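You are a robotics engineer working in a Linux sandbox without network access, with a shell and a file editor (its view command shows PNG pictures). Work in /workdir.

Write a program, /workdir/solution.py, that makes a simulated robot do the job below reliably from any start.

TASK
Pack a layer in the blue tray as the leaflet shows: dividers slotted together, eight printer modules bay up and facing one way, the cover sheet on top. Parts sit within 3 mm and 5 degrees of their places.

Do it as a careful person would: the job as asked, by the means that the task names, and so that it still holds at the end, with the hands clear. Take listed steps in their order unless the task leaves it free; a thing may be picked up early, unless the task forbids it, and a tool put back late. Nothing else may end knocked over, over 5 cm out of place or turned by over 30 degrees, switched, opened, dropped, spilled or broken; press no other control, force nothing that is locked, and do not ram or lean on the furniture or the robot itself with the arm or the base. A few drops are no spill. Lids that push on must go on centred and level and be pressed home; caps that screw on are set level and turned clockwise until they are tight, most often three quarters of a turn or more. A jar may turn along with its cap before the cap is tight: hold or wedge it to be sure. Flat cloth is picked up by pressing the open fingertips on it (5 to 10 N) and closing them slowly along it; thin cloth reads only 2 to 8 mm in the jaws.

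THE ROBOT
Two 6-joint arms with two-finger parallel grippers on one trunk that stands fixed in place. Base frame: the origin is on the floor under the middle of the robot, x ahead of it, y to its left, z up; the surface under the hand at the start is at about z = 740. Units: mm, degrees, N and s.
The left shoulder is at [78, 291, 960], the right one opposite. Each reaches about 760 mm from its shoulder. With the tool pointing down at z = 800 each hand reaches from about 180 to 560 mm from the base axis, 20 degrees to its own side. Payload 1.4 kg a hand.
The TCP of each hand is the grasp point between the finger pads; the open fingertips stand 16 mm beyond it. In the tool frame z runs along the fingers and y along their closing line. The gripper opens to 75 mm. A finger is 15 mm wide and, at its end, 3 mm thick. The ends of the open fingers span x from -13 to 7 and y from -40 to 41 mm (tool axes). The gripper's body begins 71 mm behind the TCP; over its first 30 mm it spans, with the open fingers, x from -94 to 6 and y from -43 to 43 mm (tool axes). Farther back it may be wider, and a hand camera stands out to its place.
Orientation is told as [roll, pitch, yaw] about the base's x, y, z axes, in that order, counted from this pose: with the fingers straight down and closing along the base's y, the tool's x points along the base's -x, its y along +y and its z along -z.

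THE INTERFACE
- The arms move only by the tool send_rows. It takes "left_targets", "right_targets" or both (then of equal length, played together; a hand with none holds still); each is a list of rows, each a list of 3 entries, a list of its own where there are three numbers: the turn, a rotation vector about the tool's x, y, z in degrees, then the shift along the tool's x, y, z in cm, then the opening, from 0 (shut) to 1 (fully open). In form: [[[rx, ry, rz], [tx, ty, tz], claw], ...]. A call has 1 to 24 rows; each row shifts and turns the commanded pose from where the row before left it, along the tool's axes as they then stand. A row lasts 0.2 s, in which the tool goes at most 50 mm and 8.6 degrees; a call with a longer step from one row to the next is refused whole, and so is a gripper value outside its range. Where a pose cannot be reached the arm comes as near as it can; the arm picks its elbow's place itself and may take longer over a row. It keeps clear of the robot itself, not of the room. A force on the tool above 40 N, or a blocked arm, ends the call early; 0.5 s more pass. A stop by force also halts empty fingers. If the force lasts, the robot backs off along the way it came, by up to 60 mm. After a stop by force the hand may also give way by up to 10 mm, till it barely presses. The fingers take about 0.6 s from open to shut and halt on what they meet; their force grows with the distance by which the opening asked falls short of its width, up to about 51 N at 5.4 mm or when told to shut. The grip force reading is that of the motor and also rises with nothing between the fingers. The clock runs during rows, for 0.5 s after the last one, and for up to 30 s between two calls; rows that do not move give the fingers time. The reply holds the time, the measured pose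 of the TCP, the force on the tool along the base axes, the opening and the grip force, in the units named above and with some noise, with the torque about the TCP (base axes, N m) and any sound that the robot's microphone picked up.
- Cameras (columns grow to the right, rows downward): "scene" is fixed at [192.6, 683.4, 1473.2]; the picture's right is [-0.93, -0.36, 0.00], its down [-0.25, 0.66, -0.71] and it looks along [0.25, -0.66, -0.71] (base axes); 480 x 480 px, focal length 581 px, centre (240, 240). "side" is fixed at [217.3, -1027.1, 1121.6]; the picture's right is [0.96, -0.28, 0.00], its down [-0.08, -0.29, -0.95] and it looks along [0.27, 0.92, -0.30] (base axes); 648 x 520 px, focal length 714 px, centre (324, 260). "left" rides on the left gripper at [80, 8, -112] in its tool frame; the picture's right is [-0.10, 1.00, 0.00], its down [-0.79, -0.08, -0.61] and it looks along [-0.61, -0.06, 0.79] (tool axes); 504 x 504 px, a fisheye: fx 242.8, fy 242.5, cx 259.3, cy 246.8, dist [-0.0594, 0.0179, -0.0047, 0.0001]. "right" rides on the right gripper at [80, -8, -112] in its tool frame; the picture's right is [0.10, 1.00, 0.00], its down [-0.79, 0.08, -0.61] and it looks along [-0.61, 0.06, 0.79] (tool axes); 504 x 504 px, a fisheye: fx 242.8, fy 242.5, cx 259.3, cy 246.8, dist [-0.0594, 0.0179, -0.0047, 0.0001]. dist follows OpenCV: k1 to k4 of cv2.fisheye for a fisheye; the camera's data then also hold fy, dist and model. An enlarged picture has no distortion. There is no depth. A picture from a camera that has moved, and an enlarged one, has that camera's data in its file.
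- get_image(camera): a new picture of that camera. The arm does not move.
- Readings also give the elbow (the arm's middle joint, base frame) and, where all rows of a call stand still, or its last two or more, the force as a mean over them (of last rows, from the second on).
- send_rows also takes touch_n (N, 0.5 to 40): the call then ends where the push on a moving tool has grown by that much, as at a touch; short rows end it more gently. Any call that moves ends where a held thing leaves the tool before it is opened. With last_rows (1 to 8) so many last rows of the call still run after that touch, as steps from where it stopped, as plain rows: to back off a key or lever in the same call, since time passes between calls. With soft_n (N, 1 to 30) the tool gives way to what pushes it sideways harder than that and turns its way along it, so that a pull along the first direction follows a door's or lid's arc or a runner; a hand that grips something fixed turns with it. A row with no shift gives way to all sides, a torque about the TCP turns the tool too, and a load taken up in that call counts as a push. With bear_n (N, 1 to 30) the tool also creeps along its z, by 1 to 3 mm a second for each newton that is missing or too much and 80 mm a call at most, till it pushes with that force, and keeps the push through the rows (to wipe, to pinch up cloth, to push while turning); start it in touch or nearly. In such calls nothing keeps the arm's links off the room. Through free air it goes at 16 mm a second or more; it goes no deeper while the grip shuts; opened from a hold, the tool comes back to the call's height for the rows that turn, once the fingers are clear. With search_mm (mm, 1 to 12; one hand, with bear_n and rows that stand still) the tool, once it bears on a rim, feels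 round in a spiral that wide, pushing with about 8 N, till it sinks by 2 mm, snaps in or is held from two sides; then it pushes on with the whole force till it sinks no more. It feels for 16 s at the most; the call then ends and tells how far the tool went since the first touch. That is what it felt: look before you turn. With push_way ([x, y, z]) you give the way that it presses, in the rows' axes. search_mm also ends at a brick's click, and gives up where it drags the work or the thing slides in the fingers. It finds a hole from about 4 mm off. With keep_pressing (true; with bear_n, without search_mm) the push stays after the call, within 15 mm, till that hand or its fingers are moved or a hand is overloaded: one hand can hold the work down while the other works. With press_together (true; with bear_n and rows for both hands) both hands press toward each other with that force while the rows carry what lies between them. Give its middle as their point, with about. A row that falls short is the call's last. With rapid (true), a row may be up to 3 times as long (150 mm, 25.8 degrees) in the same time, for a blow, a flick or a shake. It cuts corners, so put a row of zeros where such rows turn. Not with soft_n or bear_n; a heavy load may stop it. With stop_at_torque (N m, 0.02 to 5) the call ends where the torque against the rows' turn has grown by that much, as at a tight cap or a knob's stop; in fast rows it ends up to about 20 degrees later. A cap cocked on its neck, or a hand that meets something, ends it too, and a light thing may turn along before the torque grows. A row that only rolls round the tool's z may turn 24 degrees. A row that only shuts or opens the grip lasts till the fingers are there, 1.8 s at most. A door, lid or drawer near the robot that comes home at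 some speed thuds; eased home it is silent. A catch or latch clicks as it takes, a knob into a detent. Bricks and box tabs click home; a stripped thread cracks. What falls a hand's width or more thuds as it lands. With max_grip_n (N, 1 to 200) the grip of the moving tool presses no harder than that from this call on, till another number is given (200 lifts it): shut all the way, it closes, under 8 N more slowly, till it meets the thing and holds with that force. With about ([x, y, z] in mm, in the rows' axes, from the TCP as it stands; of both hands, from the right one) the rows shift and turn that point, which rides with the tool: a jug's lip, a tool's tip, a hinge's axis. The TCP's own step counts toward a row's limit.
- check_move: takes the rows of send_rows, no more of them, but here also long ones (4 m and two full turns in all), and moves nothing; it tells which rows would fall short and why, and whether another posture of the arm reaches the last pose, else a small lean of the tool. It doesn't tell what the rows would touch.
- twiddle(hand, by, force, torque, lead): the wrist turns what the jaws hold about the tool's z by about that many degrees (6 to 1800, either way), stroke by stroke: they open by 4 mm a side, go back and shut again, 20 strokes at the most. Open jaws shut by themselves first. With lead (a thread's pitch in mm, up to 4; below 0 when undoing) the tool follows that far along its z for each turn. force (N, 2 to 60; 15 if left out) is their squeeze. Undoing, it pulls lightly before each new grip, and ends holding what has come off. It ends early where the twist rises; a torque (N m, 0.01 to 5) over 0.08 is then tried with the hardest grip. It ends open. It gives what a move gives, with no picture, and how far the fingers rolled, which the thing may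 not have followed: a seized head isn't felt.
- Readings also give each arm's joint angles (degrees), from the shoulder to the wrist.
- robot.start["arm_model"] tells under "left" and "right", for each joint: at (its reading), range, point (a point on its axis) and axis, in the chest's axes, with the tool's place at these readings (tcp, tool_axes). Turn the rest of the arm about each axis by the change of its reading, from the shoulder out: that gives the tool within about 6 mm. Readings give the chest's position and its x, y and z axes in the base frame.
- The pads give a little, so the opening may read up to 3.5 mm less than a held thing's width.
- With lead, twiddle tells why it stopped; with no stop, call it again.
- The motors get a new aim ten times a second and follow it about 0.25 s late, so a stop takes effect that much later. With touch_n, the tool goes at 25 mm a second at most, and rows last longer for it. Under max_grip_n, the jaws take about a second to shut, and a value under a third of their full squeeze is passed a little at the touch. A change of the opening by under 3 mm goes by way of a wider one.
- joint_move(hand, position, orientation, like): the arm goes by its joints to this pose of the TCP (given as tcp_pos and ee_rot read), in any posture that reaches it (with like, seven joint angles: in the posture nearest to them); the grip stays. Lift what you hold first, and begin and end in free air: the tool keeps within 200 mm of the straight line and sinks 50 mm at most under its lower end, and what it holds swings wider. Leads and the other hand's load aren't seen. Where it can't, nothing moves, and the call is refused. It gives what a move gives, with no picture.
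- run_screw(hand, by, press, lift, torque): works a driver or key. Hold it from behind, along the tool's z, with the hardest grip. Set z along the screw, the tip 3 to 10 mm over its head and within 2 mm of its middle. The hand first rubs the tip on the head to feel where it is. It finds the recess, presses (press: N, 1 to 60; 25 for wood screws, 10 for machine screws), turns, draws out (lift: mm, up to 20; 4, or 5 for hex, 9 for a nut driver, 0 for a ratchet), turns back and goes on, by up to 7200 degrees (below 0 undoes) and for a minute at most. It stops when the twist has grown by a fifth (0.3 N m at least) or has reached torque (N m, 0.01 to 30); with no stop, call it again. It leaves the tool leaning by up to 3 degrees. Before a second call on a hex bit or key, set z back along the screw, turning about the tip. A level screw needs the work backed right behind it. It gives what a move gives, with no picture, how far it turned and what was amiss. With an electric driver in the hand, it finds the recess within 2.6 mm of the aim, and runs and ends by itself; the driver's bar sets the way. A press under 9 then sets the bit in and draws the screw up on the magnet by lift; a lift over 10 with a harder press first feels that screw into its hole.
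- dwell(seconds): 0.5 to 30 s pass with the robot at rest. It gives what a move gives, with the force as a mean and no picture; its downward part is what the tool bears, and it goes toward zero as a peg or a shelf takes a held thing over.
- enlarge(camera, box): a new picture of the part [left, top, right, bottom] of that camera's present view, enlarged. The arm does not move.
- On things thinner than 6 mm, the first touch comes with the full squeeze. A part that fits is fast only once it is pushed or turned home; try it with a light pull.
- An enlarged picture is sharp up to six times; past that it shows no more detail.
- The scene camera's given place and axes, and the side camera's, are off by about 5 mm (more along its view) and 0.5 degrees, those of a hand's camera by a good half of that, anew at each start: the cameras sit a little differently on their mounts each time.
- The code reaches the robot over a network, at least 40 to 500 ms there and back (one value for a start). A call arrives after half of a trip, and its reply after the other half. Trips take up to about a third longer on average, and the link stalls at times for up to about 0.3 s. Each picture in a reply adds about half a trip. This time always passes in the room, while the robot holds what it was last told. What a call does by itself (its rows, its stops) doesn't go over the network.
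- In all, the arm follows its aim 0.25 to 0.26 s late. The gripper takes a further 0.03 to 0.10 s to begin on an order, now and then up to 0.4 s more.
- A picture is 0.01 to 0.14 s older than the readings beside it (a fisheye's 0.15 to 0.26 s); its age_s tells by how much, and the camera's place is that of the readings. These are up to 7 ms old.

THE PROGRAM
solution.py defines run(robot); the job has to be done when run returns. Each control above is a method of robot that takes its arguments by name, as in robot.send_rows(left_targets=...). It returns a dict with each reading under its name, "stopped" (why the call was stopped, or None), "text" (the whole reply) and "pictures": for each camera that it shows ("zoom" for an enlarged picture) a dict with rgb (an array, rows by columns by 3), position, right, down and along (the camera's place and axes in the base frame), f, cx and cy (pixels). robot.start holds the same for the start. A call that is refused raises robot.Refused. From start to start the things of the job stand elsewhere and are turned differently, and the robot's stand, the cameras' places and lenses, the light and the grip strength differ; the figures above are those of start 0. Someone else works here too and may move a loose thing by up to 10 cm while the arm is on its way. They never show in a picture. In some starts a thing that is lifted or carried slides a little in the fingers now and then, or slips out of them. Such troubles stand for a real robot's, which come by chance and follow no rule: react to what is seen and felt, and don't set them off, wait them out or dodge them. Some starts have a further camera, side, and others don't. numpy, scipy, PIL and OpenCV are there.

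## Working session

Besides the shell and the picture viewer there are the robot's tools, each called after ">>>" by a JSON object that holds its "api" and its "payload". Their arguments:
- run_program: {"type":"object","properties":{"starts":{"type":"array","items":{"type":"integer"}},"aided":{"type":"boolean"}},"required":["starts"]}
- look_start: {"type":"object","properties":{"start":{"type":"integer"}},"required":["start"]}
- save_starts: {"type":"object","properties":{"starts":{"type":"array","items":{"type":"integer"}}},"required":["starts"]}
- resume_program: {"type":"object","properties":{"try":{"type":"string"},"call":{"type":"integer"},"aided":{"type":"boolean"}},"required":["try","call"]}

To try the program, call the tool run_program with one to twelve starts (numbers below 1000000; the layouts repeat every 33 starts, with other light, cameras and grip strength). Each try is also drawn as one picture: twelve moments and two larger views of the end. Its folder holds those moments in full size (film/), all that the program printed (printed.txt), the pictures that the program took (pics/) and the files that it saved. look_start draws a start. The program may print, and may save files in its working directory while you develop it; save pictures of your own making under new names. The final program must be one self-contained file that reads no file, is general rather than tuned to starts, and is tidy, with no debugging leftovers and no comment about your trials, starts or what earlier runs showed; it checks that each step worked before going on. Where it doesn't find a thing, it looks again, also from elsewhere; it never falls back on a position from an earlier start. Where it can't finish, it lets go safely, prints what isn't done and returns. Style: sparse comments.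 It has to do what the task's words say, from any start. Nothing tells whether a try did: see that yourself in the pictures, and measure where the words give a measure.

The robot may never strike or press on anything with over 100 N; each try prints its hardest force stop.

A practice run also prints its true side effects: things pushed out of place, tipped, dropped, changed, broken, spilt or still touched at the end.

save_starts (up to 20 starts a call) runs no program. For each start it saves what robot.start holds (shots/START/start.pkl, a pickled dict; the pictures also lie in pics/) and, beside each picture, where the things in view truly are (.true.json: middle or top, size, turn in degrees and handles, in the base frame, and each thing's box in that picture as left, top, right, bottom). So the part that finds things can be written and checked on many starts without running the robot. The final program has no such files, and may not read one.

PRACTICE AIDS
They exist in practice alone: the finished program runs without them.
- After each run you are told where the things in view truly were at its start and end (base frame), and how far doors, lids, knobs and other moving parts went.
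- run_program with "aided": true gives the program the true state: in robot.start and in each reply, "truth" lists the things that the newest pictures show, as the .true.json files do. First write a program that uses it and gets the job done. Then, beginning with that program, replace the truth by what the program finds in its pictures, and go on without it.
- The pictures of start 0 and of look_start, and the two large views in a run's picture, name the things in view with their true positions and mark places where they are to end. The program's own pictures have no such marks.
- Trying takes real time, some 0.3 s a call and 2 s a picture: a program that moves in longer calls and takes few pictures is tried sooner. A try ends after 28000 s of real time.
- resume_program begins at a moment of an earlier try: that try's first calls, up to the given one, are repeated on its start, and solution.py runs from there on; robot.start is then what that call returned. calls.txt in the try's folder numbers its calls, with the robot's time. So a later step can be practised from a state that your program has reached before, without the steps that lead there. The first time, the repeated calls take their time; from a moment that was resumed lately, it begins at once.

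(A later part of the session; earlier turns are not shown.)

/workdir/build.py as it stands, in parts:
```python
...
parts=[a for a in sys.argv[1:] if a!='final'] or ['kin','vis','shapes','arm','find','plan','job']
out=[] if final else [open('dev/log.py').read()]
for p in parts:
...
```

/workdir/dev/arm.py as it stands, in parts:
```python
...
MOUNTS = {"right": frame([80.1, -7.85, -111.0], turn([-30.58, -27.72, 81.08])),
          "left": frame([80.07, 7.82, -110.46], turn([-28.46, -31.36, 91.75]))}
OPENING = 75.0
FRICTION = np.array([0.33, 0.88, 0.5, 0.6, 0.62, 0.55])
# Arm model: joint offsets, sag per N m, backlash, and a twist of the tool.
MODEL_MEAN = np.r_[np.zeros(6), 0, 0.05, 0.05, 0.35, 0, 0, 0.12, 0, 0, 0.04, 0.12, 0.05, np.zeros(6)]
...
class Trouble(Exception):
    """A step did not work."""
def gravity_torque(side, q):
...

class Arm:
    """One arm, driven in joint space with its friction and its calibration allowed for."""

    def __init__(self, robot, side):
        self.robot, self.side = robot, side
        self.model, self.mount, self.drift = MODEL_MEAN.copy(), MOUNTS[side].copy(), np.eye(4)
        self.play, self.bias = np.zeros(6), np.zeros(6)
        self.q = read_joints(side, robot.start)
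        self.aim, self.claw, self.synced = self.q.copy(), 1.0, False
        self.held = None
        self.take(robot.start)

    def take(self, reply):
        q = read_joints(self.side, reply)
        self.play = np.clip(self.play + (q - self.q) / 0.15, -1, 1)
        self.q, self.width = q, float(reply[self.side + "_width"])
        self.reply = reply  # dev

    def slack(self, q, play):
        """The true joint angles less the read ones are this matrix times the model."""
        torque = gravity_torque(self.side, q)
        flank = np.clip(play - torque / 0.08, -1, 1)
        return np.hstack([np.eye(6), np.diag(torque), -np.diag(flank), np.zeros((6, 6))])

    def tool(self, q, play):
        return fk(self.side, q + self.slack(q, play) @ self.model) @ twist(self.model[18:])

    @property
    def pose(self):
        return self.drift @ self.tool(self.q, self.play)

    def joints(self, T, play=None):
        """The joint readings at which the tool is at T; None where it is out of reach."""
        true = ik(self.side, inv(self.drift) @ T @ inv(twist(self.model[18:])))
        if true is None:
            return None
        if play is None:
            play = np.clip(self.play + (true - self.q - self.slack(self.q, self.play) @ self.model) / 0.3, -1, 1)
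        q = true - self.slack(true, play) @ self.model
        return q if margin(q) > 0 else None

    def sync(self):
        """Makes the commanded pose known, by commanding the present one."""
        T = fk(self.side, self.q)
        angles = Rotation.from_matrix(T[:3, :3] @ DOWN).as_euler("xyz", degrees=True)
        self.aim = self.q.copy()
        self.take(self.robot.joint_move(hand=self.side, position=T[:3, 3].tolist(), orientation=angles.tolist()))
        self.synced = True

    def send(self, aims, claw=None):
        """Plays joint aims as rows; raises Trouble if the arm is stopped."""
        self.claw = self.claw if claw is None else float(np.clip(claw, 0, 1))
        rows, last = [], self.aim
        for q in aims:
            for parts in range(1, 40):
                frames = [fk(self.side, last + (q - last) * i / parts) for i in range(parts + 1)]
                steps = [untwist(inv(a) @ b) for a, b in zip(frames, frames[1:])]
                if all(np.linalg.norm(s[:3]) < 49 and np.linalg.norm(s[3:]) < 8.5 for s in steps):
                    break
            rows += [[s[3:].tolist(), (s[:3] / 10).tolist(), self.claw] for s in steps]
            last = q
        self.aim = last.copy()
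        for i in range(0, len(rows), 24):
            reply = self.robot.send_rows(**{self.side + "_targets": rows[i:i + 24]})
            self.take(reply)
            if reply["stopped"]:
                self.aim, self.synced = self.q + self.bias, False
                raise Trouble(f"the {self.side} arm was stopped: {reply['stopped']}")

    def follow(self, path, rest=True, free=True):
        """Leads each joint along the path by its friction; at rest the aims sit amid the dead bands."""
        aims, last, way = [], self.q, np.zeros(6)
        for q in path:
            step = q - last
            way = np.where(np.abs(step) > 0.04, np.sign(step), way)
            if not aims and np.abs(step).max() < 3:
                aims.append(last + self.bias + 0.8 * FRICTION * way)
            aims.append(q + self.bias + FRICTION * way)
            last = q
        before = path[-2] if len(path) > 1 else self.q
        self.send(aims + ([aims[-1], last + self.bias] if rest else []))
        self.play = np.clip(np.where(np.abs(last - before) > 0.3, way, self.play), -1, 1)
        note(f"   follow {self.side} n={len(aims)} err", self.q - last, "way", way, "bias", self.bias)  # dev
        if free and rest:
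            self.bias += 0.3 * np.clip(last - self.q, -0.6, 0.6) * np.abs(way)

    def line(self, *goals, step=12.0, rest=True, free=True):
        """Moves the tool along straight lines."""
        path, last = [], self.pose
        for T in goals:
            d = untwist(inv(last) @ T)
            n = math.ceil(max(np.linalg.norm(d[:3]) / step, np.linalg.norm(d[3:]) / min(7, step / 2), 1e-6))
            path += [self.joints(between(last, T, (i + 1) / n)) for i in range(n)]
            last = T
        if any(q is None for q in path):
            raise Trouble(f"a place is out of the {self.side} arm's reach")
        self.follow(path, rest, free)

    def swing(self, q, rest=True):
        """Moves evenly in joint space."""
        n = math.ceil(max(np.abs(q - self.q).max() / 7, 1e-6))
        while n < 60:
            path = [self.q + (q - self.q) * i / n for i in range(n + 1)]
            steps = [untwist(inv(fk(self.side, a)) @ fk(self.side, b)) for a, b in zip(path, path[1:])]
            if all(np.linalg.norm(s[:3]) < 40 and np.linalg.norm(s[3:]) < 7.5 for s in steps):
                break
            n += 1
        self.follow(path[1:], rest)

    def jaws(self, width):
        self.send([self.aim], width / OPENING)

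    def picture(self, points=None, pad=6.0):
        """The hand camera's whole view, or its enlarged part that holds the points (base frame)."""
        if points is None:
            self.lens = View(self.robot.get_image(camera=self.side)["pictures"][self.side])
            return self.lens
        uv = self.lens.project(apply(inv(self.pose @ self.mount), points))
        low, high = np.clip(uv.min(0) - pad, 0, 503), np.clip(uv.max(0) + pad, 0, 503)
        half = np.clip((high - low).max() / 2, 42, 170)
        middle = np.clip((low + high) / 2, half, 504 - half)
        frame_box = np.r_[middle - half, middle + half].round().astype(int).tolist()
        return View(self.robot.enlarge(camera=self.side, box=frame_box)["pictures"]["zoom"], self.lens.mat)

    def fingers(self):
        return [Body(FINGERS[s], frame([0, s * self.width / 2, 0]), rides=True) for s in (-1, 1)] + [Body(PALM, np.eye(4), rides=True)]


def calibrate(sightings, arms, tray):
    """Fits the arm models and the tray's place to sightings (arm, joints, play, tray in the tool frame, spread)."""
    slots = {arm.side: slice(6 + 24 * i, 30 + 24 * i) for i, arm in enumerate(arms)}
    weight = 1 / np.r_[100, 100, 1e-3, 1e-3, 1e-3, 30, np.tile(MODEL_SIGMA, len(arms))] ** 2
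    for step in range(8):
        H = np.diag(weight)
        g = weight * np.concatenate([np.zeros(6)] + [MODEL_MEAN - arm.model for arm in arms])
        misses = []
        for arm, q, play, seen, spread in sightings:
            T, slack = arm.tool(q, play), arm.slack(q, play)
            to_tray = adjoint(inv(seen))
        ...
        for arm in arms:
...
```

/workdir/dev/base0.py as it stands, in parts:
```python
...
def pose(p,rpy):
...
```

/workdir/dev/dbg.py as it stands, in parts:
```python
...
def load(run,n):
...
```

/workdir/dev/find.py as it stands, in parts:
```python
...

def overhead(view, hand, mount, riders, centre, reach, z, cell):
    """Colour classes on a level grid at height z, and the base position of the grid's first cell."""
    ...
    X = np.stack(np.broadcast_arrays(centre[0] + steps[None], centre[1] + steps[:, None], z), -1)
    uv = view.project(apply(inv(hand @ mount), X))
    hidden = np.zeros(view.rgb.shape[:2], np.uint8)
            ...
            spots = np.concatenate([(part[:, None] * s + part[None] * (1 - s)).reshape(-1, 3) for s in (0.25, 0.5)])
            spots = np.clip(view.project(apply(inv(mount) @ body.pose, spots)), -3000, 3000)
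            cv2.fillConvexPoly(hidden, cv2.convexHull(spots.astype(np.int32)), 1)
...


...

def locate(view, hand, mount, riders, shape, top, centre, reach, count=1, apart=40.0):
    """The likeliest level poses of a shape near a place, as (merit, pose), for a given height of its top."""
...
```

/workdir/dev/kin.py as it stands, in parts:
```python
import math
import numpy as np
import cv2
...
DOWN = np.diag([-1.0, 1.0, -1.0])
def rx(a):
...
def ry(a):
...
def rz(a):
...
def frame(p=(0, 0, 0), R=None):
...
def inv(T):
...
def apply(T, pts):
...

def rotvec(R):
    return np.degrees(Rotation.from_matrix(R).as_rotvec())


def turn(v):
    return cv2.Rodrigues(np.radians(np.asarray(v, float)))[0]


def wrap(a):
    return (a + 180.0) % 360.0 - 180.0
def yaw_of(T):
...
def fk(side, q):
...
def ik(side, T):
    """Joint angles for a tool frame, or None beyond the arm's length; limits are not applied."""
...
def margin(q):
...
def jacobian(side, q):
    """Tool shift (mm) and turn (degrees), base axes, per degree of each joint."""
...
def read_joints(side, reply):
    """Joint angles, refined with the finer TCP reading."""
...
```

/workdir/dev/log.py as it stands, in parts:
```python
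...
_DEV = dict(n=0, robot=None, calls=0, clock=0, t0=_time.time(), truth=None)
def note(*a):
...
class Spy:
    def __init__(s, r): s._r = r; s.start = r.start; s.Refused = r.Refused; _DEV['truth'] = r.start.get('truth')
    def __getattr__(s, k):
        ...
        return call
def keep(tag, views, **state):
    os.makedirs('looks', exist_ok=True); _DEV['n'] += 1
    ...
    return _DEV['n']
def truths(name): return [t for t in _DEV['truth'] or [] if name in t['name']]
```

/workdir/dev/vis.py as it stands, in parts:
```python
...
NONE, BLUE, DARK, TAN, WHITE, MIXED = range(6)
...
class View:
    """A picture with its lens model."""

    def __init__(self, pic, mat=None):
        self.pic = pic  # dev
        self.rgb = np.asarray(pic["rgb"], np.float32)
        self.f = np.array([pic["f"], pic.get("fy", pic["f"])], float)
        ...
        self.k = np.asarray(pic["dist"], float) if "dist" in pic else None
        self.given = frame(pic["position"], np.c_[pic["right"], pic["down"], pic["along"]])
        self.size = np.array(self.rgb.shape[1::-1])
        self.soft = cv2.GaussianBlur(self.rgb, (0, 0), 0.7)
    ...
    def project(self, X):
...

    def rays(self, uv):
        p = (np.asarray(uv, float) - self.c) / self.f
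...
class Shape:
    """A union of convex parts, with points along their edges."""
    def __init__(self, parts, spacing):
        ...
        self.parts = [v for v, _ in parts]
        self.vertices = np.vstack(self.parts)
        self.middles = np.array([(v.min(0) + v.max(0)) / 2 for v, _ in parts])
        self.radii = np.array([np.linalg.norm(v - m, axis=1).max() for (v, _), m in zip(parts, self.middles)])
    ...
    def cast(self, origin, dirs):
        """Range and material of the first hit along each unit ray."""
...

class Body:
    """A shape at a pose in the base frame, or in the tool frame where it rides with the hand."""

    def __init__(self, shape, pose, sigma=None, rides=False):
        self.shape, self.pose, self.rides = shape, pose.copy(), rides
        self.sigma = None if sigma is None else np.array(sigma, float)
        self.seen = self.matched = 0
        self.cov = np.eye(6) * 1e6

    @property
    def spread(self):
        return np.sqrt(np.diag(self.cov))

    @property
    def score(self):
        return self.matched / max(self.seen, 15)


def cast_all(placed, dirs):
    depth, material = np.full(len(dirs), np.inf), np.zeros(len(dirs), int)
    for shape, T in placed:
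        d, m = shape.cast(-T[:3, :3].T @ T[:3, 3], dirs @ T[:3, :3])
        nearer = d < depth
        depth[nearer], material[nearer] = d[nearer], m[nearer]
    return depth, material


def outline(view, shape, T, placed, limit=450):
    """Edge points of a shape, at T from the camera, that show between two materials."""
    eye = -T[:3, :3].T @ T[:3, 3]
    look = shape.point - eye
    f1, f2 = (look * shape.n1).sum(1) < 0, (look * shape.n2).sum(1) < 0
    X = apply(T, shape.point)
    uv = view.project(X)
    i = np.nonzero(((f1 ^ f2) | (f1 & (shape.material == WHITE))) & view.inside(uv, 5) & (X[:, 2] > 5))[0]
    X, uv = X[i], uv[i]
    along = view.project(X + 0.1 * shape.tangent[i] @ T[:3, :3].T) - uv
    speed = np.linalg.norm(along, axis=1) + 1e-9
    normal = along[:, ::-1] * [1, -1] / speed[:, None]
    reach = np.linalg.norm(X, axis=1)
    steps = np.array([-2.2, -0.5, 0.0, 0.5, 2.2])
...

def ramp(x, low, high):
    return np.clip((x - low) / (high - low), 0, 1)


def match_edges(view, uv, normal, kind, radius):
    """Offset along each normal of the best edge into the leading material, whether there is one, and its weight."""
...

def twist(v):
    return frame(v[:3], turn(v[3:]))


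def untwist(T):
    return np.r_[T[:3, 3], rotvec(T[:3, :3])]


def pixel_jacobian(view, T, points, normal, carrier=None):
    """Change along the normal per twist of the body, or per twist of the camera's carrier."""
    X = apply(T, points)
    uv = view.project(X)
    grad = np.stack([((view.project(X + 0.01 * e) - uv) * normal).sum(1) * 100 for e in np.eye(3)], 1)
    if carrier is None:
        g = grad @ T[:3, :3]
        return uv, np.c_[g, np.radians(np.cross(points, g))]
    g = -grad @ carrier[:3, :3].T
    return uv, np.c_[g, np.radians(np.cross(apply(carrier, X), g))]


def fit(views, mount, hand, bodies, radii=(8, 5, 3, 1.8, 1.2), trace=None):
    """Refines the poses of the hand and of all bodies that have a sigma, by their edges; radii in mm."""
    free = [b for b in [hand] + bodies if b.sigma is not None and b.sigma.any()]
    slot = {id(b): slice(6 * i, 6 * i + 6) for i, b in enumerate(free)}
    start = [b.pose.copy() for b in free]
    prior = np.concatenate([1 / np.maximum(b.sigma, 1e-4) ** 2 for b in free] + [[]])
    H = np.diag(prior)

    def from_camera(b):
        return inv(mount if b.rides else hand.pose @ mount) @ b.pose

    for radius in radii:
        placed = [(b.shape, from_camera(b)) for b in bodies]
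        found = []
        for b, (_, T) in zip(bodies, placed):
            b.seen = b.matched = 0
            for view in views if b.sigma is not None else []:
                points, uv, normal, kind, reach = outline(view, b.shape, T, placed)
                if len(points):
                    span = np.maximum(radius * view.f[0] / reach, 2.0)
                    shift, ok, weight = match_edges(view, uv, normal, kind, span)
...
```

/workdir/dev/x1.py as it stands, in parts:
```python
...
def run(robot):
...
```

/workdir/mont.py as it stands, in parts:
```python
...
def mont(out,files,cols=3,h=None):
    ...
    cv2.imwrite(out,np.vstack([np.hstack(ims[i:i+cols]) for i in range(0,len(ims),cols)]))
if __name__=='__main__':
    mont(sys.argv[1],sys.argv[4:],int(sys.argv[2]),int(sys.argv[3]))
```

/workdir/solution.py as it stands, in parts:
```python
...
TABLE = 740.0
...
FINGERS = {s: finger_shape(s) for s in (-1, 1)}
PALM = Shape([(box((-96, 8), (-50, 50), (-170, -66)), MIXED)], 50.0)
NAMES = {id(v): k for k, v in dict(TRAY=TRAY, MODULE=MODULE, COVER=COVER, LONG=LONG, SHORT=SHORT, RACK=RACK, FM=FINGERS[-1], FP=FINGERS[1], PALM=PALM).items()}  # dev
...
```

View /workdir/m.png

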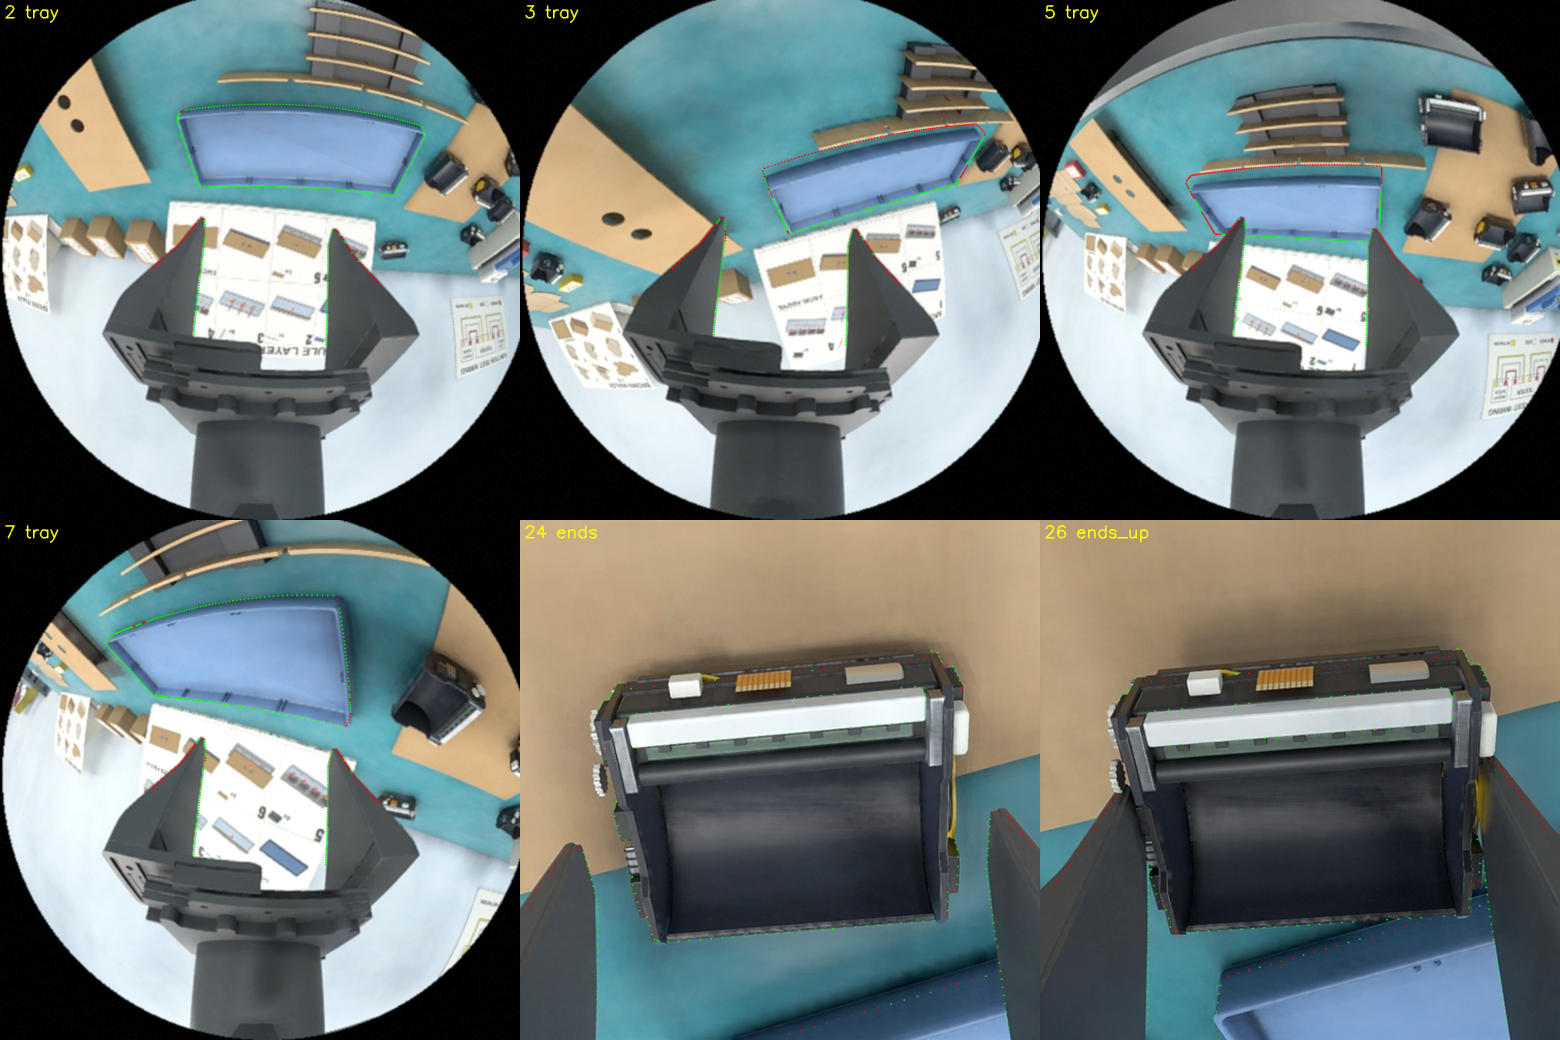

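```bash
cd /workdir; cp -r dev dev_old; python - <<'E'
import re
s=open('dev/vis.py').read()
s=s.replace('''    """A picture with its lens model."""

    def __init__(self, pic, mat=None):
        self.pic = pic  # dev
''','''    """A picture with its lens model and the body that stands for its camera."""

    def __init__(self, pic, camera, mat=None):
        self.pic = pic  # dev
        self.camera = camera
''')
s=s.replace('''        self.given = frame(pic["position"], np.c_[pic["right"], pic["down"], pic["along"]])
''','')
s=s.replace('''    def rays(self, uv):''','''    def pixels(self, points):
        return self.project(apply(inv(self.camera.world), points))

    def rays(self, uv):''')
a=s.index('class Body:');b=s.index('def outline(')
s=s[:a]+'''class Body:
    """A shape at a pose, in the base frame or on the body that carries it."""

    def __init__(self, shape, pose, on=None):
        self.shape, self.pose, self.on = shape, pose.copy(), on
        self.seen = self.matched = 0
        self.cov = np.eye(6) * 1e6

    @property
    def world(self):
        return self.pose if self.on is None else self.on.world @ self.pose

    @property
    def corners(self):
        return apply(self.world, self.shape.bounds)

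    @property
    def spread(self):
        return np.sqrt(np.diag(self.cov))

    @property
    def score(self):
        return self.matched / max(self.seen, 15)

    def lineage(self):
        return [self] + ([] if self.on is None else self.on.lineage())

    def put_on(self, carrier):
        self.pose = self.world if carrier is None else inv(carrier.world) @ self.world
        self.on = carrier


def cast_all(placed, dirs):
    depth, material = np.full(len(dirs), np.inf), np.zeros(len(dirs), int)
    for shape, T in placed:
        middle = apply(T, shape.bounds.mean(0))
        i = np.nonzero(middle @ middle - np.maximum(dirs @ middle, 0) ** 2 < shape.radius ** 2)[0]
        if len(i):
            d, m = shape.cast(-T[:3, :3].T @ T[:3, 3], dirs[i] @ T[:3, :3])
            nearer = d < depth[i]
            depth[i[nearer]], material[i[nearer]] = d[nearer], m[nearer]
    return depth, material


'''+s[b:]
s=s.replace('''        self.vertices = np.vstack(self.parts)
''','''        self.bounds = box(*zip(np.vstack(self.parts).min(0), np.vstack(self.parts).max(0)))
        self.radius = np.linalg.norm(self.bounds[-1] - self.bounds[0]) / 2
''')
a=s.index('def twist(v):')
s=s[:a]+'''def pixel_jacobian(view, T, points, normal):
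    """Pixels of a body's points, and their change along the normals per twist of the body."""
    X = apply(T, points)
    uv = view.project(X)
    grad = np.stack([((view.project(X + 0.01 * e) - uv) * normal).sum(1) * 100 for e in np.eye(3)], 1) @ T[:3, :3]
    return uv, np.c_[grad, np.radians(np.cross(points, grad))]


def fit(views, bodies, measured, free, radii):
    """Moves the free bodies (body: sigma) till the edges of the measured ones match; search radii in mm."""
    slot = {b: slice(6 * i, 6 * i + 6) for i, b in enumerate(free)}
    start = {b: b.pose.copy() for b in free}
    prior = np.concatenate([1 / np.maximum(sigma, 1e-4) ** 2 for sigma in free.values()])
    for radius in radii:
        found = []
        for b in measured:
            b.seen = b.matched = 0
        for view in views:
            to_camera = inv(view.camera.world)
            placed = [(b.shape, to_camera @ b.world) for b in bodies]
            for b in measured:
                points, uv, normal, kind, reach = outline(view, b.shape, to_camera @ b.world, placed)
                if len(points):
                    span = np.maximum(radius * view.f[0] / reach, 2.0)
                    shift, ok, weight = match_edges(view, uv, normal, kind, span)
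                    b.seen += len(points)
                    edge = uv + shift[:, None] * normal
                    found.append((b, view, *(a[ok] for a in (points, edge, normal, weight, span, reach))))
        for step in range(3):
            H = np.diag(prior)
            g = -prior * np.concatenate([untwist(inv(start[b]) @ b.pose) for b in free])
            for b, view, points, edge, normal, weight, span, reach in found:
                uv, own = pixel_jacobian(view, inv(view.camera.world) @ b.world, points, normal)
                J = np.zeros((len(points), len(prior)))
                for sign, line in ((1, b.lineage()), (-1, view.camera.lineage())):
                    for carrier in line:
                        if carrier in free:
                            J[:, slot[carrier]] += sign * own @ adjoint(inv(b.world) @ carrier.world)
                e = ((edge - uv) * normal).sum(1)
                w = weight / (np.maximum(0.45, span / (3 + 2 * step)) ** 2 + e ** 2) / 6
                H += (J.T * w) @ J
                g += J.T @ (w * e)
                if step == 2:
                    b.matched += int((np.abs(e) < np.maximum(1.0, 0.55 * view.f[0] / reach)).sum())
            delta = np.linalg.solve(H, g)
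            for b in free:
                b.pose = b.pose @ twist(delta[slot[b]])
    cov = np.linalg.inv(H)
    for b in free:
        b.cov = cov[slot[b], slot[b]]
'''
s=s.replace('''def ramp(x, low, high):
    return np.clip((x - low) / (high - low), 0, 1)


''','')
open('dev/vis.py','w').write(s)

k=open('dev/kin.py').read()
k=k.replace('''def wrap(a):''','''def twist(v):
    return frame(v[:3], turn(v[3:]))


def untwist(T):
    return np.r_[T[:3, 3], rotvec(T[:3, :3])]


def adjoint(T):
    """Turns a twist (mm, degrees) in the frame T into one in T's parent."""
    R = T[:3, :3]
    return np.block([[R, np.radians(np.cross(T[:3, 3], R.T)).T], [np.zeros((3, 3)), R]])


def between(A, B, s):
    return frame(A[:3, 3] + s * (B[:3, 3] - A[:3, 3]), A[:3, :3] @ turn(s * rotvec(A[:3, :3].T @ B[:3, :3])))


def lifted(T, dz):
    return frame([0, 0, dz]) @ T


def level(T, z):
    return frame([T[0, 3], T[1, 3], z], rz(yaw_of(T)))


def pointing(p, yaw=0.0, tilt=0.0, lean=0.0):
    """A tool frame: turned by yaw, tilted about the closing line (away from the camera), leant across it."""
    return frame(p, rz(yaw) @ ry(-tilt) @ rx(lean) @ DOWN)


def box(x, y, z):
    return np.array([(a, b, c) for a in x for b in y for c in z], float)


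def ramp(x, low, high):
    return np.clip((x - low) / (high - low), 0, 1)


def wrap(a):''')
k=k.replace('''def rotvec(R):
    return np.degrees(Rotation.from_matrix(R).as_rotvec())
''','''def rotvec(R):
    axis = np.array([R[2, 1] - R[1, 2], R[0, 2] - R[2, 0], R[1, 0] - R[0, 1]]) / 2
    sine, cosine = math.sqrt(axis @ axis), (np.trace(R) - 1) / 2
    if cosine < -0.99:
        return np.degrees(Rotation.from_matrix(R).as_rotvec())
    return axis * math.degrees(math.atan2(sine, cosine) / max(sine, 1e-12))
''')
k=k.replace("import math\n","import itertools\nimport math\n\n")
open('dev/kin.py','w').write(k)
s=open('dev/shapes.py').read()
print(s[:700])
E
grep -n "def box" -A8 dev_old/vis.py; python - <<'E'
import sys;sys.path.insert(0,'/workdir/dev_old')
import pickle,cv2,glob
for n in (1,24):
    d=pickle.load(open(glob.glob(f'/workdir/runs/010_start0/looks/{n:03d}_*')[0],'rb'))
    p=d['pics'][0];print({k:v for k,v in p.items() if k!='rgb'},cv2.imdecode(p['rgb'],1).shape)
E
```

```text
from vis import *  # dev

TABLE = 740.0


def tray_shape(L=165.5, W=71.5, H=22.0, wall=3.0, r=1.2, floor=2.0, rb=1.0):
    c = 0.293 * r
    def section(o):
        s, o = np.sign(o), abs(o)
        return [(s * a, z) for a, z in [(o - rb, 0), (o - .293 * rb, .293 * rb), (o, rb), (o, H - r), (o - c, H - c), (o - r, H), (o - wall + r, H),
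                                        (o - wall + c, H - c), (o - wall, H - r), (o - wall, 0)]]
    parts = [(box((-L + 1, L - 1), (-W + 1, W - 1), (0.5, floor)), BLUE)]
    for s in (-1, 1):
        parts.append((prism(0, (-L + 1, L - 1), section(s * W)), BLUE))
        parts.append((prism(1, (-W + 1, W - 1), section(s * L)), BLUE))
    return Shape(parts
266:def box(x, y, z):
267-    return np.array([(a, b, c) for a in x for b in y for c in z], float)
268-
269-
270-def prism(axis, span, polygon):
271-    return np.array([np.insert(np.array(p, float), axis, s) for p in polygon for s in span])
272-
273-
274-def circle(a, b, r, n=10):
{'position': array([ 251. , -198.2, 1029.7]), 'right': array([-0.0874,  0.9953, -0.0406]), 'down': array([0.4426, 0.0753, 0.8936]), 'along': array([ 0.8925,  0.0601, -0.4472]), 'f': 602.2, 'cx': 254.4, 'cy': 274.8, 'age_s': 0.185} (504, 504, 3)
{'position': array([477.7, 172.3, 917.3]), 'right': array([ 0.9409, -0.3383,  0.0149]), 'down': array([-0.2796, -0.7515,  0.5975]), 'along': array([-0.191 , -0.5663, -0.8018]), 'f': 775.9, 'cx': 256.9, 'cy': 392.8, 'age_s': 0.204} (504, 504, 3)
```

```bash
cd /workdir; python - <<'E'
s=open('dev/shapes.py').read()
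s=s.replace('''TABLE = 740.0

''','''TABLE = 740.0


def prism(axis, span, polygon):
    return np.array([np.insert(np.array(p, float), axis, s) for p in polygon for s in span])


def circle(a, b, r, n=10):
    return [(a + r * math.cos(t), b + r * math.sin(t)) for t in np.arange(n) * 2 * math.pi / n]

''',1)
s=s.replace("PALM = Shape([(box((-96, 8), (-50, 50), (-170, -66)), MIXED)], 50.0)","PALM = Shape([(box((-96, 8), (-50, 50), (-170, -66)), MIXED), (box((-80, -8), (-36, 36), (-300, -170)), MIXED)], 50.0)")
open('dev/shapes.py','w').write(s)
s=open('dev/vis.py').read()
s=s.replace('''        self.seen = self.matched = 0
        self.cov''','''        self.seen, self.shares = 0, np.zeros(3)
        self.cov''')
s=s.replace('''    @property
    def score(self):
        return self.matched / max(self.seen, 15)
''','''    @property
    def score(self):
        """The share of its edges that matched, in the worse of its two level directions."""
        return float(self.shares[:2].min())
''')
a=s.index('def fit(')
s=s[:a]+'''def fit(views, bodies, measured, free, radii):
    """Moves the free bodies (body: sigma) till the edges of the measured ones match; search radii in mm."""
    slot = {b: slice(6 * i, 6 * i + 6) for i, b in enumerate(free)}
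    start = {b: b.pose.copy() for b in free}
    prior = np.concatenate([1 / np.maximum(sigma, 1e-4) ** 2 for sigma in free.values()])
    for radius in radii:
        found = []
        for view in views:
            to_camera = inv(view.camera.world)
            placed = [(b.shape, to_camera @ b.world) for b in bodies]
            for b in measured:
                points, uv, normal, kind, reach = outline(view, b.shape, to_camera @ b.world, placed)
                if len(points):
                    span = np.maximum(radius * view.f[0] / reach, 2.0)
                    shift, ok, weight = match_edges(view, uv, normal, kind, span)
                    found.append((b, view, points, uv + shift[:, None] * normal, normal, weight * ok, span, reach))
        for step in range(3):
            H = np.diag(prior)
            g = -prior * np.concatenate([untwist(inv(start[b]) @ b.pose) for b in free])
            tally = {b: np.zeros((2, 3)) for b in measured}
            for b, view, points, edge, normal, weight, span, reach in found:
                uv, own = pixel_jacobian(view, inv(view.camera.world) @ b.world, points, normal)
                J = np.zeros((len(points), len(prior)))
                for sign, line in ((1, b.lineage()), (-1, view.camera.lineage())):
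                    for carrier in line:
                        if carrier in free:
                            J[:, slot[carrier]] += sign * own @ adjoint(inv(b.world) @ carrier.world)
                e = ((edge - uv) * normal).sum(1)
                w = weight / (np.maximum(0.45, span / (3 + 2 * step)) ** 2 + e ** 2) / 6
                H += (J.T * w) @ J
                g += J.T @ (w * e)
                across = own[:, :3] ** 2 / (own[:, :3] ** 2).sum(1, keepdims=True)
                close = (weight > 0) & (np.abs(e) < np.maximum(1.0, 0.6 * view.f[0] / reach))
                tally[b] += [across[close].sum(0), across.sum(0)]
            delta = np.linalg.solve(H, g)
            for b in free:
                b.pose = b.pose @ twist(delta[slot[b]])
    cov = np.linalg.inv(H)
    for b in free:
        b.cov = cov[slot[b], slot[b]]
    for b, (matched, seen) in tally.items():
        b.seen, b.shares = round(seen.sum()), matched / np.maximum(seen, 3)
'''
open('dev/vis.py','w').write(s)

s=open('dev/arm.py').read()
a=s.index('def adjoint(T)');b=s.index('def calibrate(')
s=s[:a]+'''class Arm:
    """One arm, driven in joint space with its friction and its calibration allowed for."""

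    def __init__(self, robot, side):
        self.robot, self.side = robot, side
        self.model, self.drift = MODEL_MEAN.copy(), np.eye(4)
        self.play, self.bias, self.friction = np.zeros(6), np.zeros(6), FRICTION.copy()
        self.q = read_joints(side, robot.start)
        self.aim, self.claw, self.synced = self.q.copy(), 1.0, False
        self.hand = Body(PALM, np.eye(4))
        self.camera = Body(None, MOUNTS[side], self.hand)
        self.fingers = [Body(FINGERS[s], np.eye(4), self.hand) for s in (-1, 1)]
        self.lens = View(robot.start["pictures"][side], self.camera)
        self.held = None
        self.take(robot.start)

    @property
    def pose(self):
        return self.hand.pose

    def take(self, reply):
        q = read_joints(self.side, reply)
        self.play = np.clip(self.play + (q - self.q) / 0.13, -1, 1)
        self.q, self.width = q, float(reply[self.side + "_width"])
        self.reply = reply  # dev
        for s, finger in zip((-1, 1), self.fingers):
            finger.pose = frame([0, s * self.width / 2, 0])
        self.correct(self.drift)

    def correct(self, drift):
        """Sets the local correction between the arm's model and where the camera finds the hand."""
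        self.drift = drift
        self.hand.pose = drift @ self.tool(self.q, self.play)

    def slack(self, q, play):
        """The true joint angles less the read ones are this matrix times the model."""
        torque = gravity_torque(self.side, q)
        flank = np.clip(play - torque / 0.08, -1, 1)
        return np.hstack([np.eye(6), np.diag(torque), -np.diag(flank), np.zeros((6, 6))])

    def tool(self, q, play):
        return fk(self.side, q + self.slack(q, play) @ self.model) @ twist(self.model[18:])

    def joints(self, T, room=0.0):
        """The joint readings at which the tool is at T; None where it is out of reach."""
        true = ik(self.side, inv(self.drift) @ T @ inv(twist(self.model[18:])))
        if true is None:
            return None
        play = np.clip(self.play + (true - self.q - self.slack(self.q, self.play) @ self.model) / 0.3, -1, 1)
        q = true - self.slack(true, play) @ self.model
        return q if margin(q) > room else None

    def lowest(self, T):
        points = HULL if self.held is None else np.vstack([HULL, apply(self.held.pose, self.held.shape.bounds)])
        return float((points @ T[2, :3]).min() + T[2, 3])

    def sync(self):
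        """Makes the commanded pose known, by commanding the present one."""
        T = fk(self.side, self.q)
        angles = Rotation.from_matrix(T[:3, :3] @ DOWN).as_euler("xyz", degrees=True)
        self.aim = self.q.copy()
        self.take(self.robot.joint_move(hand=self.side, position=T[:3, 3].tolist(), orientation=angles.tolist()))
        self.synced = True

    def send(self, aims):
        """Plays joint aims as rows; raises Trouble if the arm is stopped."""
        rows, last = [], self.aim
        for q in aims:
            for parts in range(1, 40):
                frames = [fk(self.side, last + (q - last) * i / parts) for i in range(parts + 1)]
                steps = [untwist(inv(a) @ b) for a, b in zip(frames, frames[1:])]
                if all(np.linalg.norm(s[:3]) < 49 and np.linalg.norm(s[3:]) < 8.5 for s in steps):
                    break
            rows += [[s[3:].tolist(), (s[:3] / 10).tolist(), self.claw] for s in steps]
            last = q
        self.aim = last.copy()
        for i in range(0, len(rows), 24):
            reply = self.robot.send_rows(**{self.side + "_targets": rows[i:i + 24]})
            self.take(reply)
            if reply["stopped"]:
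                note("STOPPED", reply["text"])  # dev
                self.aim, self.synced = self.q + self.bias, False
                raise Trouble(f"the {self.side} arm was stopped: {reply['stopped']}")

    def follow(self, path, free=True):
        """Leads each joint along the path by its friction; at rest the aims sit amid the dead bands."""
        aims, last, way = [], self.q, np.zeros(6)
        for q in path:
            step = q - last
            way = np.where(np.abs(step) > 0.04, np.sign(step), way)
            if not aims and np.abs(step).max() < 3:
                aims.append(last + self.bias + 0.8 * self.friction * way)
            aims.append(q + self.bias + self.friction * way)
            last = q
        before, start = path[-2] if len(path) > 1 else self.q, self.q
        self.send(aims + [aims[-1], last + self.bias])
        self.play = np.where(np.abs(last - before) > 0.3, way, self.play)
        self.correct(self.drift)
        trace(self.side, len(path), free, start, last, self.q, way, self.bias, self.friction)  # dev
        if free:
            short = np.clip(last - self.q, -0.5, 0.5) * np.abs(way)
            self.bias += 0.3 * short
            self.friction = np.clip(self.friction + 0.12 * short * way, 0.6 * FRICTION, 1.5 * FRICTION)

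    def line(self, *goals, step=12.0, free=True):
        """Moves the tool along straight lines."""
        path, last = [], self.pose
        for T in goals:
            d = untwist(inv(last) @ T)
            n = math.ceil(max(np.linalg.norm(d[:3]) / step, np.linalg.norm(d[3:]) / min(7, step / 2), 1e-6))
            path += [self.joints(between(last, T, (i + 1) / n)) for i in range(n)]
            last = T
        if any(q is None for q in path):
            raise Trouble(f"a place is out of the {self.side} arm's reach")
        self.follow(path, free)

    def miss(self, T, spot, tolerance):
        """What is missing to the tool pose T at a spot in the tool frame, in tolerances."""
        return untwist(inv(self.pose @ spot) @ T @ spot) / tolerance

    def nudge(self, T, spot, tolerance, free=True):
        """A small move toward T, by those joints whose stick and slip matters least."""
        miss = self.miss(T, spot, tolerance)
        axes = np.kron(np.eye(2), self.pose[:3, :3].T) @ jacobian(self.side, self.q)
        J = adjoint(inv(spot)) @ axes / np.array(tolerance)[:, None]
        best = (np.inf, None)
        for used in itertools.product((False, True), repeat=6):
            used = np.array(used)
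            A, step = J[:, used], np.zeros(6)
            step[used] = np.linalg.solve(A.T @ A + 0.02 * np.eye(used.sum()), A.T @ miss)
            step = np.where(used, np.sign(step) * np.maximum(np.abs(step), LEAST_STEP), 0)
            cost = ((miss - J @ step) ** 2).sum() + ((A * SCATTER[used]) ** 2).sum()
            if used.any() and cost < best[0]:
                best = cost, step
        play = np.where(best[1] == 0, self.play, np.sign(best[1]))
        self.follow([self.q + best[1] + (self.slack(self.q, self.play) - self.slack(self.q, play)) @ self.model], free)
        note("      nudge", best[1], "miss", miss, "->", self.miss(T, spot, tolerance))  # dev

    def trim(self, T, spot, tolerance, tries=6, free=True):
        for _ in range(tries):
            miss = self.miss(T, spot, tolerance)
            if np.abs(miss).max() < 1:
                return
            if np.linalg.norm((miss * tolerance)[:3]) > 8:
                self.line(T, free=free)
            else:
                self.nudge(T, spot, tolerance, free)

    def travel(self, T):
        """Rises clear of the table, then moves evenly in joint space to the tool pose T."""
        rise = CLEAR - self.lowest(self.pose)
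        while rise > 3 and self.joints(lifted(self.pose, rise), 1) is None:
            rise -= 5
        if rise > 3:
            self.line(lifted(self.pose, rise), free=False)
        if not self.synced:
            self.sync()
        if np.linalg.norm(T[:3, 3] - self.pose[:3, 3]) > 120:
            self.correct(np.eye(4))
        goal = self.joints(T)
        if goal is None:
            raise Trouble(f"a place is out of the {self.side} arm's reach")
        floor = min(self.lowest(self.pose), self.lowest(T), CLEAR + 20) - 3
        n, arch = math.ceil(max(np.abs(goal - self.q).max() / 7, 1e-6)), 0
        while True:
            path = [self.q + (goal - self.q) * s - [0, arch * math.sin(math.pi * s), 0, 0, 0, 0]
                    for s in np.linspace(0, 1, n + 1)]
            poses = [self.drift @ self.tool(q, self.play) for q in path]
            steps = [untwist(inv(a) @ b) for a, b in zip(poses, poses[1:])]
            if any(np.linalg.norm(s[:3]) > 40 or np.linalg.norm(s[3:]) > 7.5 for s in steps):
                n += 1
            elif min(map(self.lowest, poses)) < floor and arch < 30:
                arch += 2
            else:
                return self.follow(path[1:])

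    def jaws(self, width):
        self.claw = float(np.clip(width / OPENING, 0, 1))
        self.send([self.aim])

    def picture(self, points=None, pad=6.0):
        """The hand camera's whole view, or its enlarged part that holds the points (base frame)."""
        if points is None:
            self.lens = View(self.robot.get_image(camera=self.side)["pictures"][self.side], self.camera)
            return self.lens
        uv = self.lens.pixels(points)
        low, high = np.clip(uv.min(0) - pad, 0, 503), np.clip(uv.max(0) + pad, 0, 503)
        half = np.clip((high - low).max() / 2, 42, 170)
        middle = np.clip((low + high) / 2, half, 504 - half)
        part = np.r_[middle - half, middle + half].round().astype(int).tolist()
        return View(self.robot.enlarge(camera=self.side, box=part)["pictures"]["zoom"], self.camera, self.lens.mat)


'''+s[b:]
s=s.replace('''FRICTION = np.array([0.33, 0.88, 0.5, 0.6, 0.62, 0.55])
''','''CLEAR = TABLE + 55
HULL = np.vstack([box((-7, 6), (-41, 41), (16,)), box((-50, 6), (-52, 52), (-32,)), box((-96, 8), (-50, 50), (-66, -170)),
                  box((72, 100), (-22, 22), (-134, -106))])
# Per joint, in degrees: its dead band, its least sure step, and the scatter of a step.
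FRICTION = np.array([0.33, 0.92, 0.5, 0.7, 0.62, 0.47])
LEAST_STEP = np.array([0.05, 0.1, 0.3, 0.3, 0.05, 0.05])
SCATTER = np.array([0.06, 0.14, 0.18, 0.18, 0.07, 0.07])
''')
open('dev/arm.py','w').write(s)

s=open('dev/find.py').read()
s=s.replace("def overhead(view, hand, mount, riders, centre","def overhead(view, riders, centre").replace("uv = view.project(apply(inv(hand @ mount), X))","uv = view.pixels(X)")
s=s.replace("view.project(apply(inv(mount) @ body.pose, spots))","view.pixels(apply(body.world, spots))")
s=s.replace("def locate(view, hand, mount, riders,","def locate(view, riders,").replace("overhead(view, hand, mount, riders,","overhead(view, riders,")
open('dev/find.py','w').write(s)

s=open('dev/log.py').read()
a=s.index('def keep(');b=s.index('def truths')
s=s[:a]+'''def keep(tag, views, bodies, before, free, measured, radii, **state):
    os.makedirs('looks', exist_ok=True); _DEV['n'] += 1
    allb = []
    for b in list(bodies) + [v.camera for v in views] + list(free):
        for c in b.lineage():
            if c not in allb: allb.append(c)
    pics = [dict(v.pic, cam=allb.index(v.camera), mat=v.mat, rgb=cv2.imencode('.jpg', np.asarray(v.pic['rgb'])[..., ::-1], [1, 98, cv2.IMWRITE_JPEG_SAMPLING_FACTOR, cv2.IMWRITE_JPEG_SAMPLING_FACTOR_444])[1]) for v in views]
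    B = [dict(name=NAMES.get(id(b.shape)), pose=b.pose, before=before.get(b, b.pose), on=allb.index(b.on) if b.on else None, sigma=free.get(b), measured=b in measured, drawn=b in bodies) for b in allb]
    pickle.dump(dict(tag=tag, pics=pics, bodies=B, radii=radii, truth=_DEV['truth'], call=_DEV['calls'], **state), open('looks/%03d_%s.pkl' % (_DEV['n'], tag), 'wb'))
    return _DEV['n']
def trace(*a):
    with open('moves.pkl', 'ab') as f: pickle.dump(a, f)
'''+s[b:]
s=s.replace("s._r = r; s.start","s._r = r; _DEV['start'] = r.start; s.start")
open('dev/log.py','w').write(s)
E
cat > dev/dbg.py <<'E'
import sys;sys.path.insert(0,'/workdir/dev');sys.path.insert(0,'/workdir')
import pickle,time,glob,json
from vis import *
from mont import mont
np.set_printoptions(precision=2,suppress=True,linewidth=170)
import shapes as _sh
SH={v:next(o for o in list(vars(_sh).values())+list(_sh.FINGERS.values()) if id(o)==k) for k,v in _sh.NAMES.items()}
def draw(view,bodies,scale=2,crop=None,gamma=0.8,only=None):
    im=cv2.resize((255*(view.rgb[...,::-1]/255)**gamma).astype(np.uint8),None,fx=scale,fy=scale,interpolation=cv2.INTER_CUBIC)
    placed=[(b.shape,inv(view.camera.world)@b.world) for b in bodies]
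    for b,(s,T) in zip(bodies,placed):
        if only is not None and b not in only: continue
        p,uv,n,k,reach=outline(view,s,T,placed,2000)
        if not len(p): continue
        sh,ok,w=match_edges(view,uv,n,k,np.maximum(1.2*view.f[0]/reach,2))
        good=ok&(np.abs(sh)<np.maximum(1,.6*view.f[0]/reach))
        for u,g in zip(uv,good):
            cv2.circle(im,tuple(((u+.5)*scale*16-8).round().astype(int)),16,(0,255,0) if g else (0,0,255),-1,cv2.LINE_AA,4)
    if crop is not None:
        c=[int(max(0,x)*scale) for x in crop];im=im[c[1]:c[3],c[0]:c[2]]
    return im
def rundir(run):
    if '_' in run and 'start' not in run: run='%03d_start%s'%(int(run.split('_')[0]),run.split('_')[1])
    return '/workdir/runs/'+run
def load(run,n,which='pose'):
    d=pickle.load(open(glob.glob(f'{rundir(run)}/looks/{n:03d}_*.pkl')[0],'rb'))
    B=[Body(SH.get(b['name']),b[which]) for b in d['bodies']]
    for b,r in zip(B,d['bodies']): b.on=None if r['on'] is None else B[r['on']];b.name=r['name']
    d['all']=B;d['drawn']=[b for b,r in zip(B,d['bodies']) if r['drawn']];d['measured']=[b for b,r in zip(B,d['bodies']) if r['measured']]
    d['free']={b:r['sigma'] for b,r in zip(B,d['bodies']) if r['sigma'] is not None}
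    d['views']=[View(dict(p,rgb=cv2.imdecode(p['rgb'],1)[...,::-1]),B[p['cam']],p['mat']) for p in d['pics']]
    return d
def refit(d,radii=None): fit(d['views'],d['drawn'],d['measured'],d['free'],radii or d['radii'])
def show(run,ns,cols=3,h=504,out='m.png',scale=2,crop=None,bare=False,which='pose',again=False,view=None,every=False):
    ims=[]
    for n in ns:
        d=load(run,n,'before' if again else which)
        if again: refit(d);print(n,[(b.name,b.shares) for b in d['measured']])
        for i,v in enumerate(d['views']):
            if view is not None and i!=view: continue
            im=draw(v,[] if bare else d['drawn'],scale,crop,only=None if every else d['measured'])
            cv2.putText(im,'%d %s'%(n,d['tag']),(8,34),0,1.1,(0,255,255),2);ims.append(im)
    mont(out,ims,cols,h)
if __name__=='__main__':
    a=[x for x in sys.argv[2:] if x.isdigit()];o=dict(x.split('=') for x in sys.argv[2:] if '=' in x)
    show(sys.argv[1],[int(x) for x in a],**{k:eval(v) for k,v in o.items()})
E
cat mont.py; python - <<'E'
import pickle
d=pickle.load(open('/workdir/shots/0/start.pkl','rb'));print(d.keys(),d['pictures']['left'].keys())
import glob
print([ (s,list(pickle.load(open(f'/workdir/shots/{s}/start.pkl','rb'))['pictures'])) for s in range(33) if len(pickle.load(open(f'/workdir/shots/{s}/start.pkl','rb'))['pictures'])<4])
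E
grep -i -h "leaflet\|stand\|sheet" truth.txt | grep -v cover | head; cut -c1-17 truth.txt | sort | uniq -c | sort -rn | head -30
```

```text
import sys,cv2,numpy as np
def mont(out,files,cols=3,h=None):
    ims=[cv2.imread(f) if isinstance(f,str) else f for f in files]
    if h: ims=[cv2.resize(i,(int(i.shape[1]*h/i.shape[0]),h),interpolation=cv2.INTER_AREA if h<i.shape[0] else cv2.INTER_CUBIC) for i in ims]
    H=max(i.shape[0] for i in ims);W=max(i.shape[1] for i in ims)
    ims=[np.pad(i,((0,H-i.shape[0]),(0,W-i.shape[1]),(0,0))) for i in ims]
    while len(ims)%cols: ims.append(ims[0]*0)
    cv2.imwrite(out,np.vstack([np.hstack(ims[i:i+cols]) for i in range(0,len(ims),cols)]))
if __name__=='__main__':
    mont(sys.argv[1],sys.argv[4:],int(sys.argv[2]),int(sys.argv[3]))
dict_keys(['stopped', 'text', 'clock', 'left_tcp_pos', 'left_ee_rot', 'left_force', 'left_wrist_torque', 'left_width', 'left_grasp_force', 'left_joint angles', 'left_elbow', 'right_tcp_pos', 'right_ee_rot', 'right_force', 'right_wrist_torque', 'right_width', 'right_grasp_force', 'right_joint angles', 'right_elbow', 'chest position', 'chest axes', 'pictures', 'arm_model']) dict_keys(['position', 'right', 'down', 'along', 'f', 'cx', 'cy', 'fy', 'dist', 'model', 'age_s', 'rgb'])
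[]
   sheet rest [498.0, -409.0, 757.0] [240.0, 90.0, 35.0] -6.0 0 sclerisi
   sheet rest [398.0, -379.0, 757.0] [240.0, 90.0, 35.0] -10.0 0 sclerisi
   sheet rest [470.0, -393.0, 757.0] [240.0, 90.0, 35.0] 4.0 0 sclerisi
   sheet rest [425.0, -401.0, 757.0] [240.0, 90.0, 35.0] 0.0 0 sclerisi
   sheet rest [467.0, -491.0, 757.0] [240.0, 90.0, 35.0] 0.0 0 sclerisi
    264    printer module
     99    short divider 
     33    lue layer tray
     33    long divider [
     22    divider rack [
     16    cover sheet [4
     15    cover sheet [3
      9    feed card [410
      5    network lead [
      4    power lead [30
      4    feed card [360
      3    power lead [40
      3    power lead [35
      2    feed card [460
      1 ===== 9 ['scene',
      1 ===== 8 ['scene',
      1 ===== 7 ['scene',
      1 ===== 6 ['scene',
      1 ===== 5 ['scene',
      1 ===== 4 ['scene',
      1 ===== 32 ['scene'
      1 ===== 31 ['scene'
      1 ===== 30 ['scene'
      1 ===== 3 ['scene',
      1 ===== 29 ['scene'
      1 ===== 28 ['scene'
      1 ===== 27 ['scene'
      1 ===== 26 ['scene'
      1 ===== 25 ['scene'
      1 ===== 24 ['scene'
```

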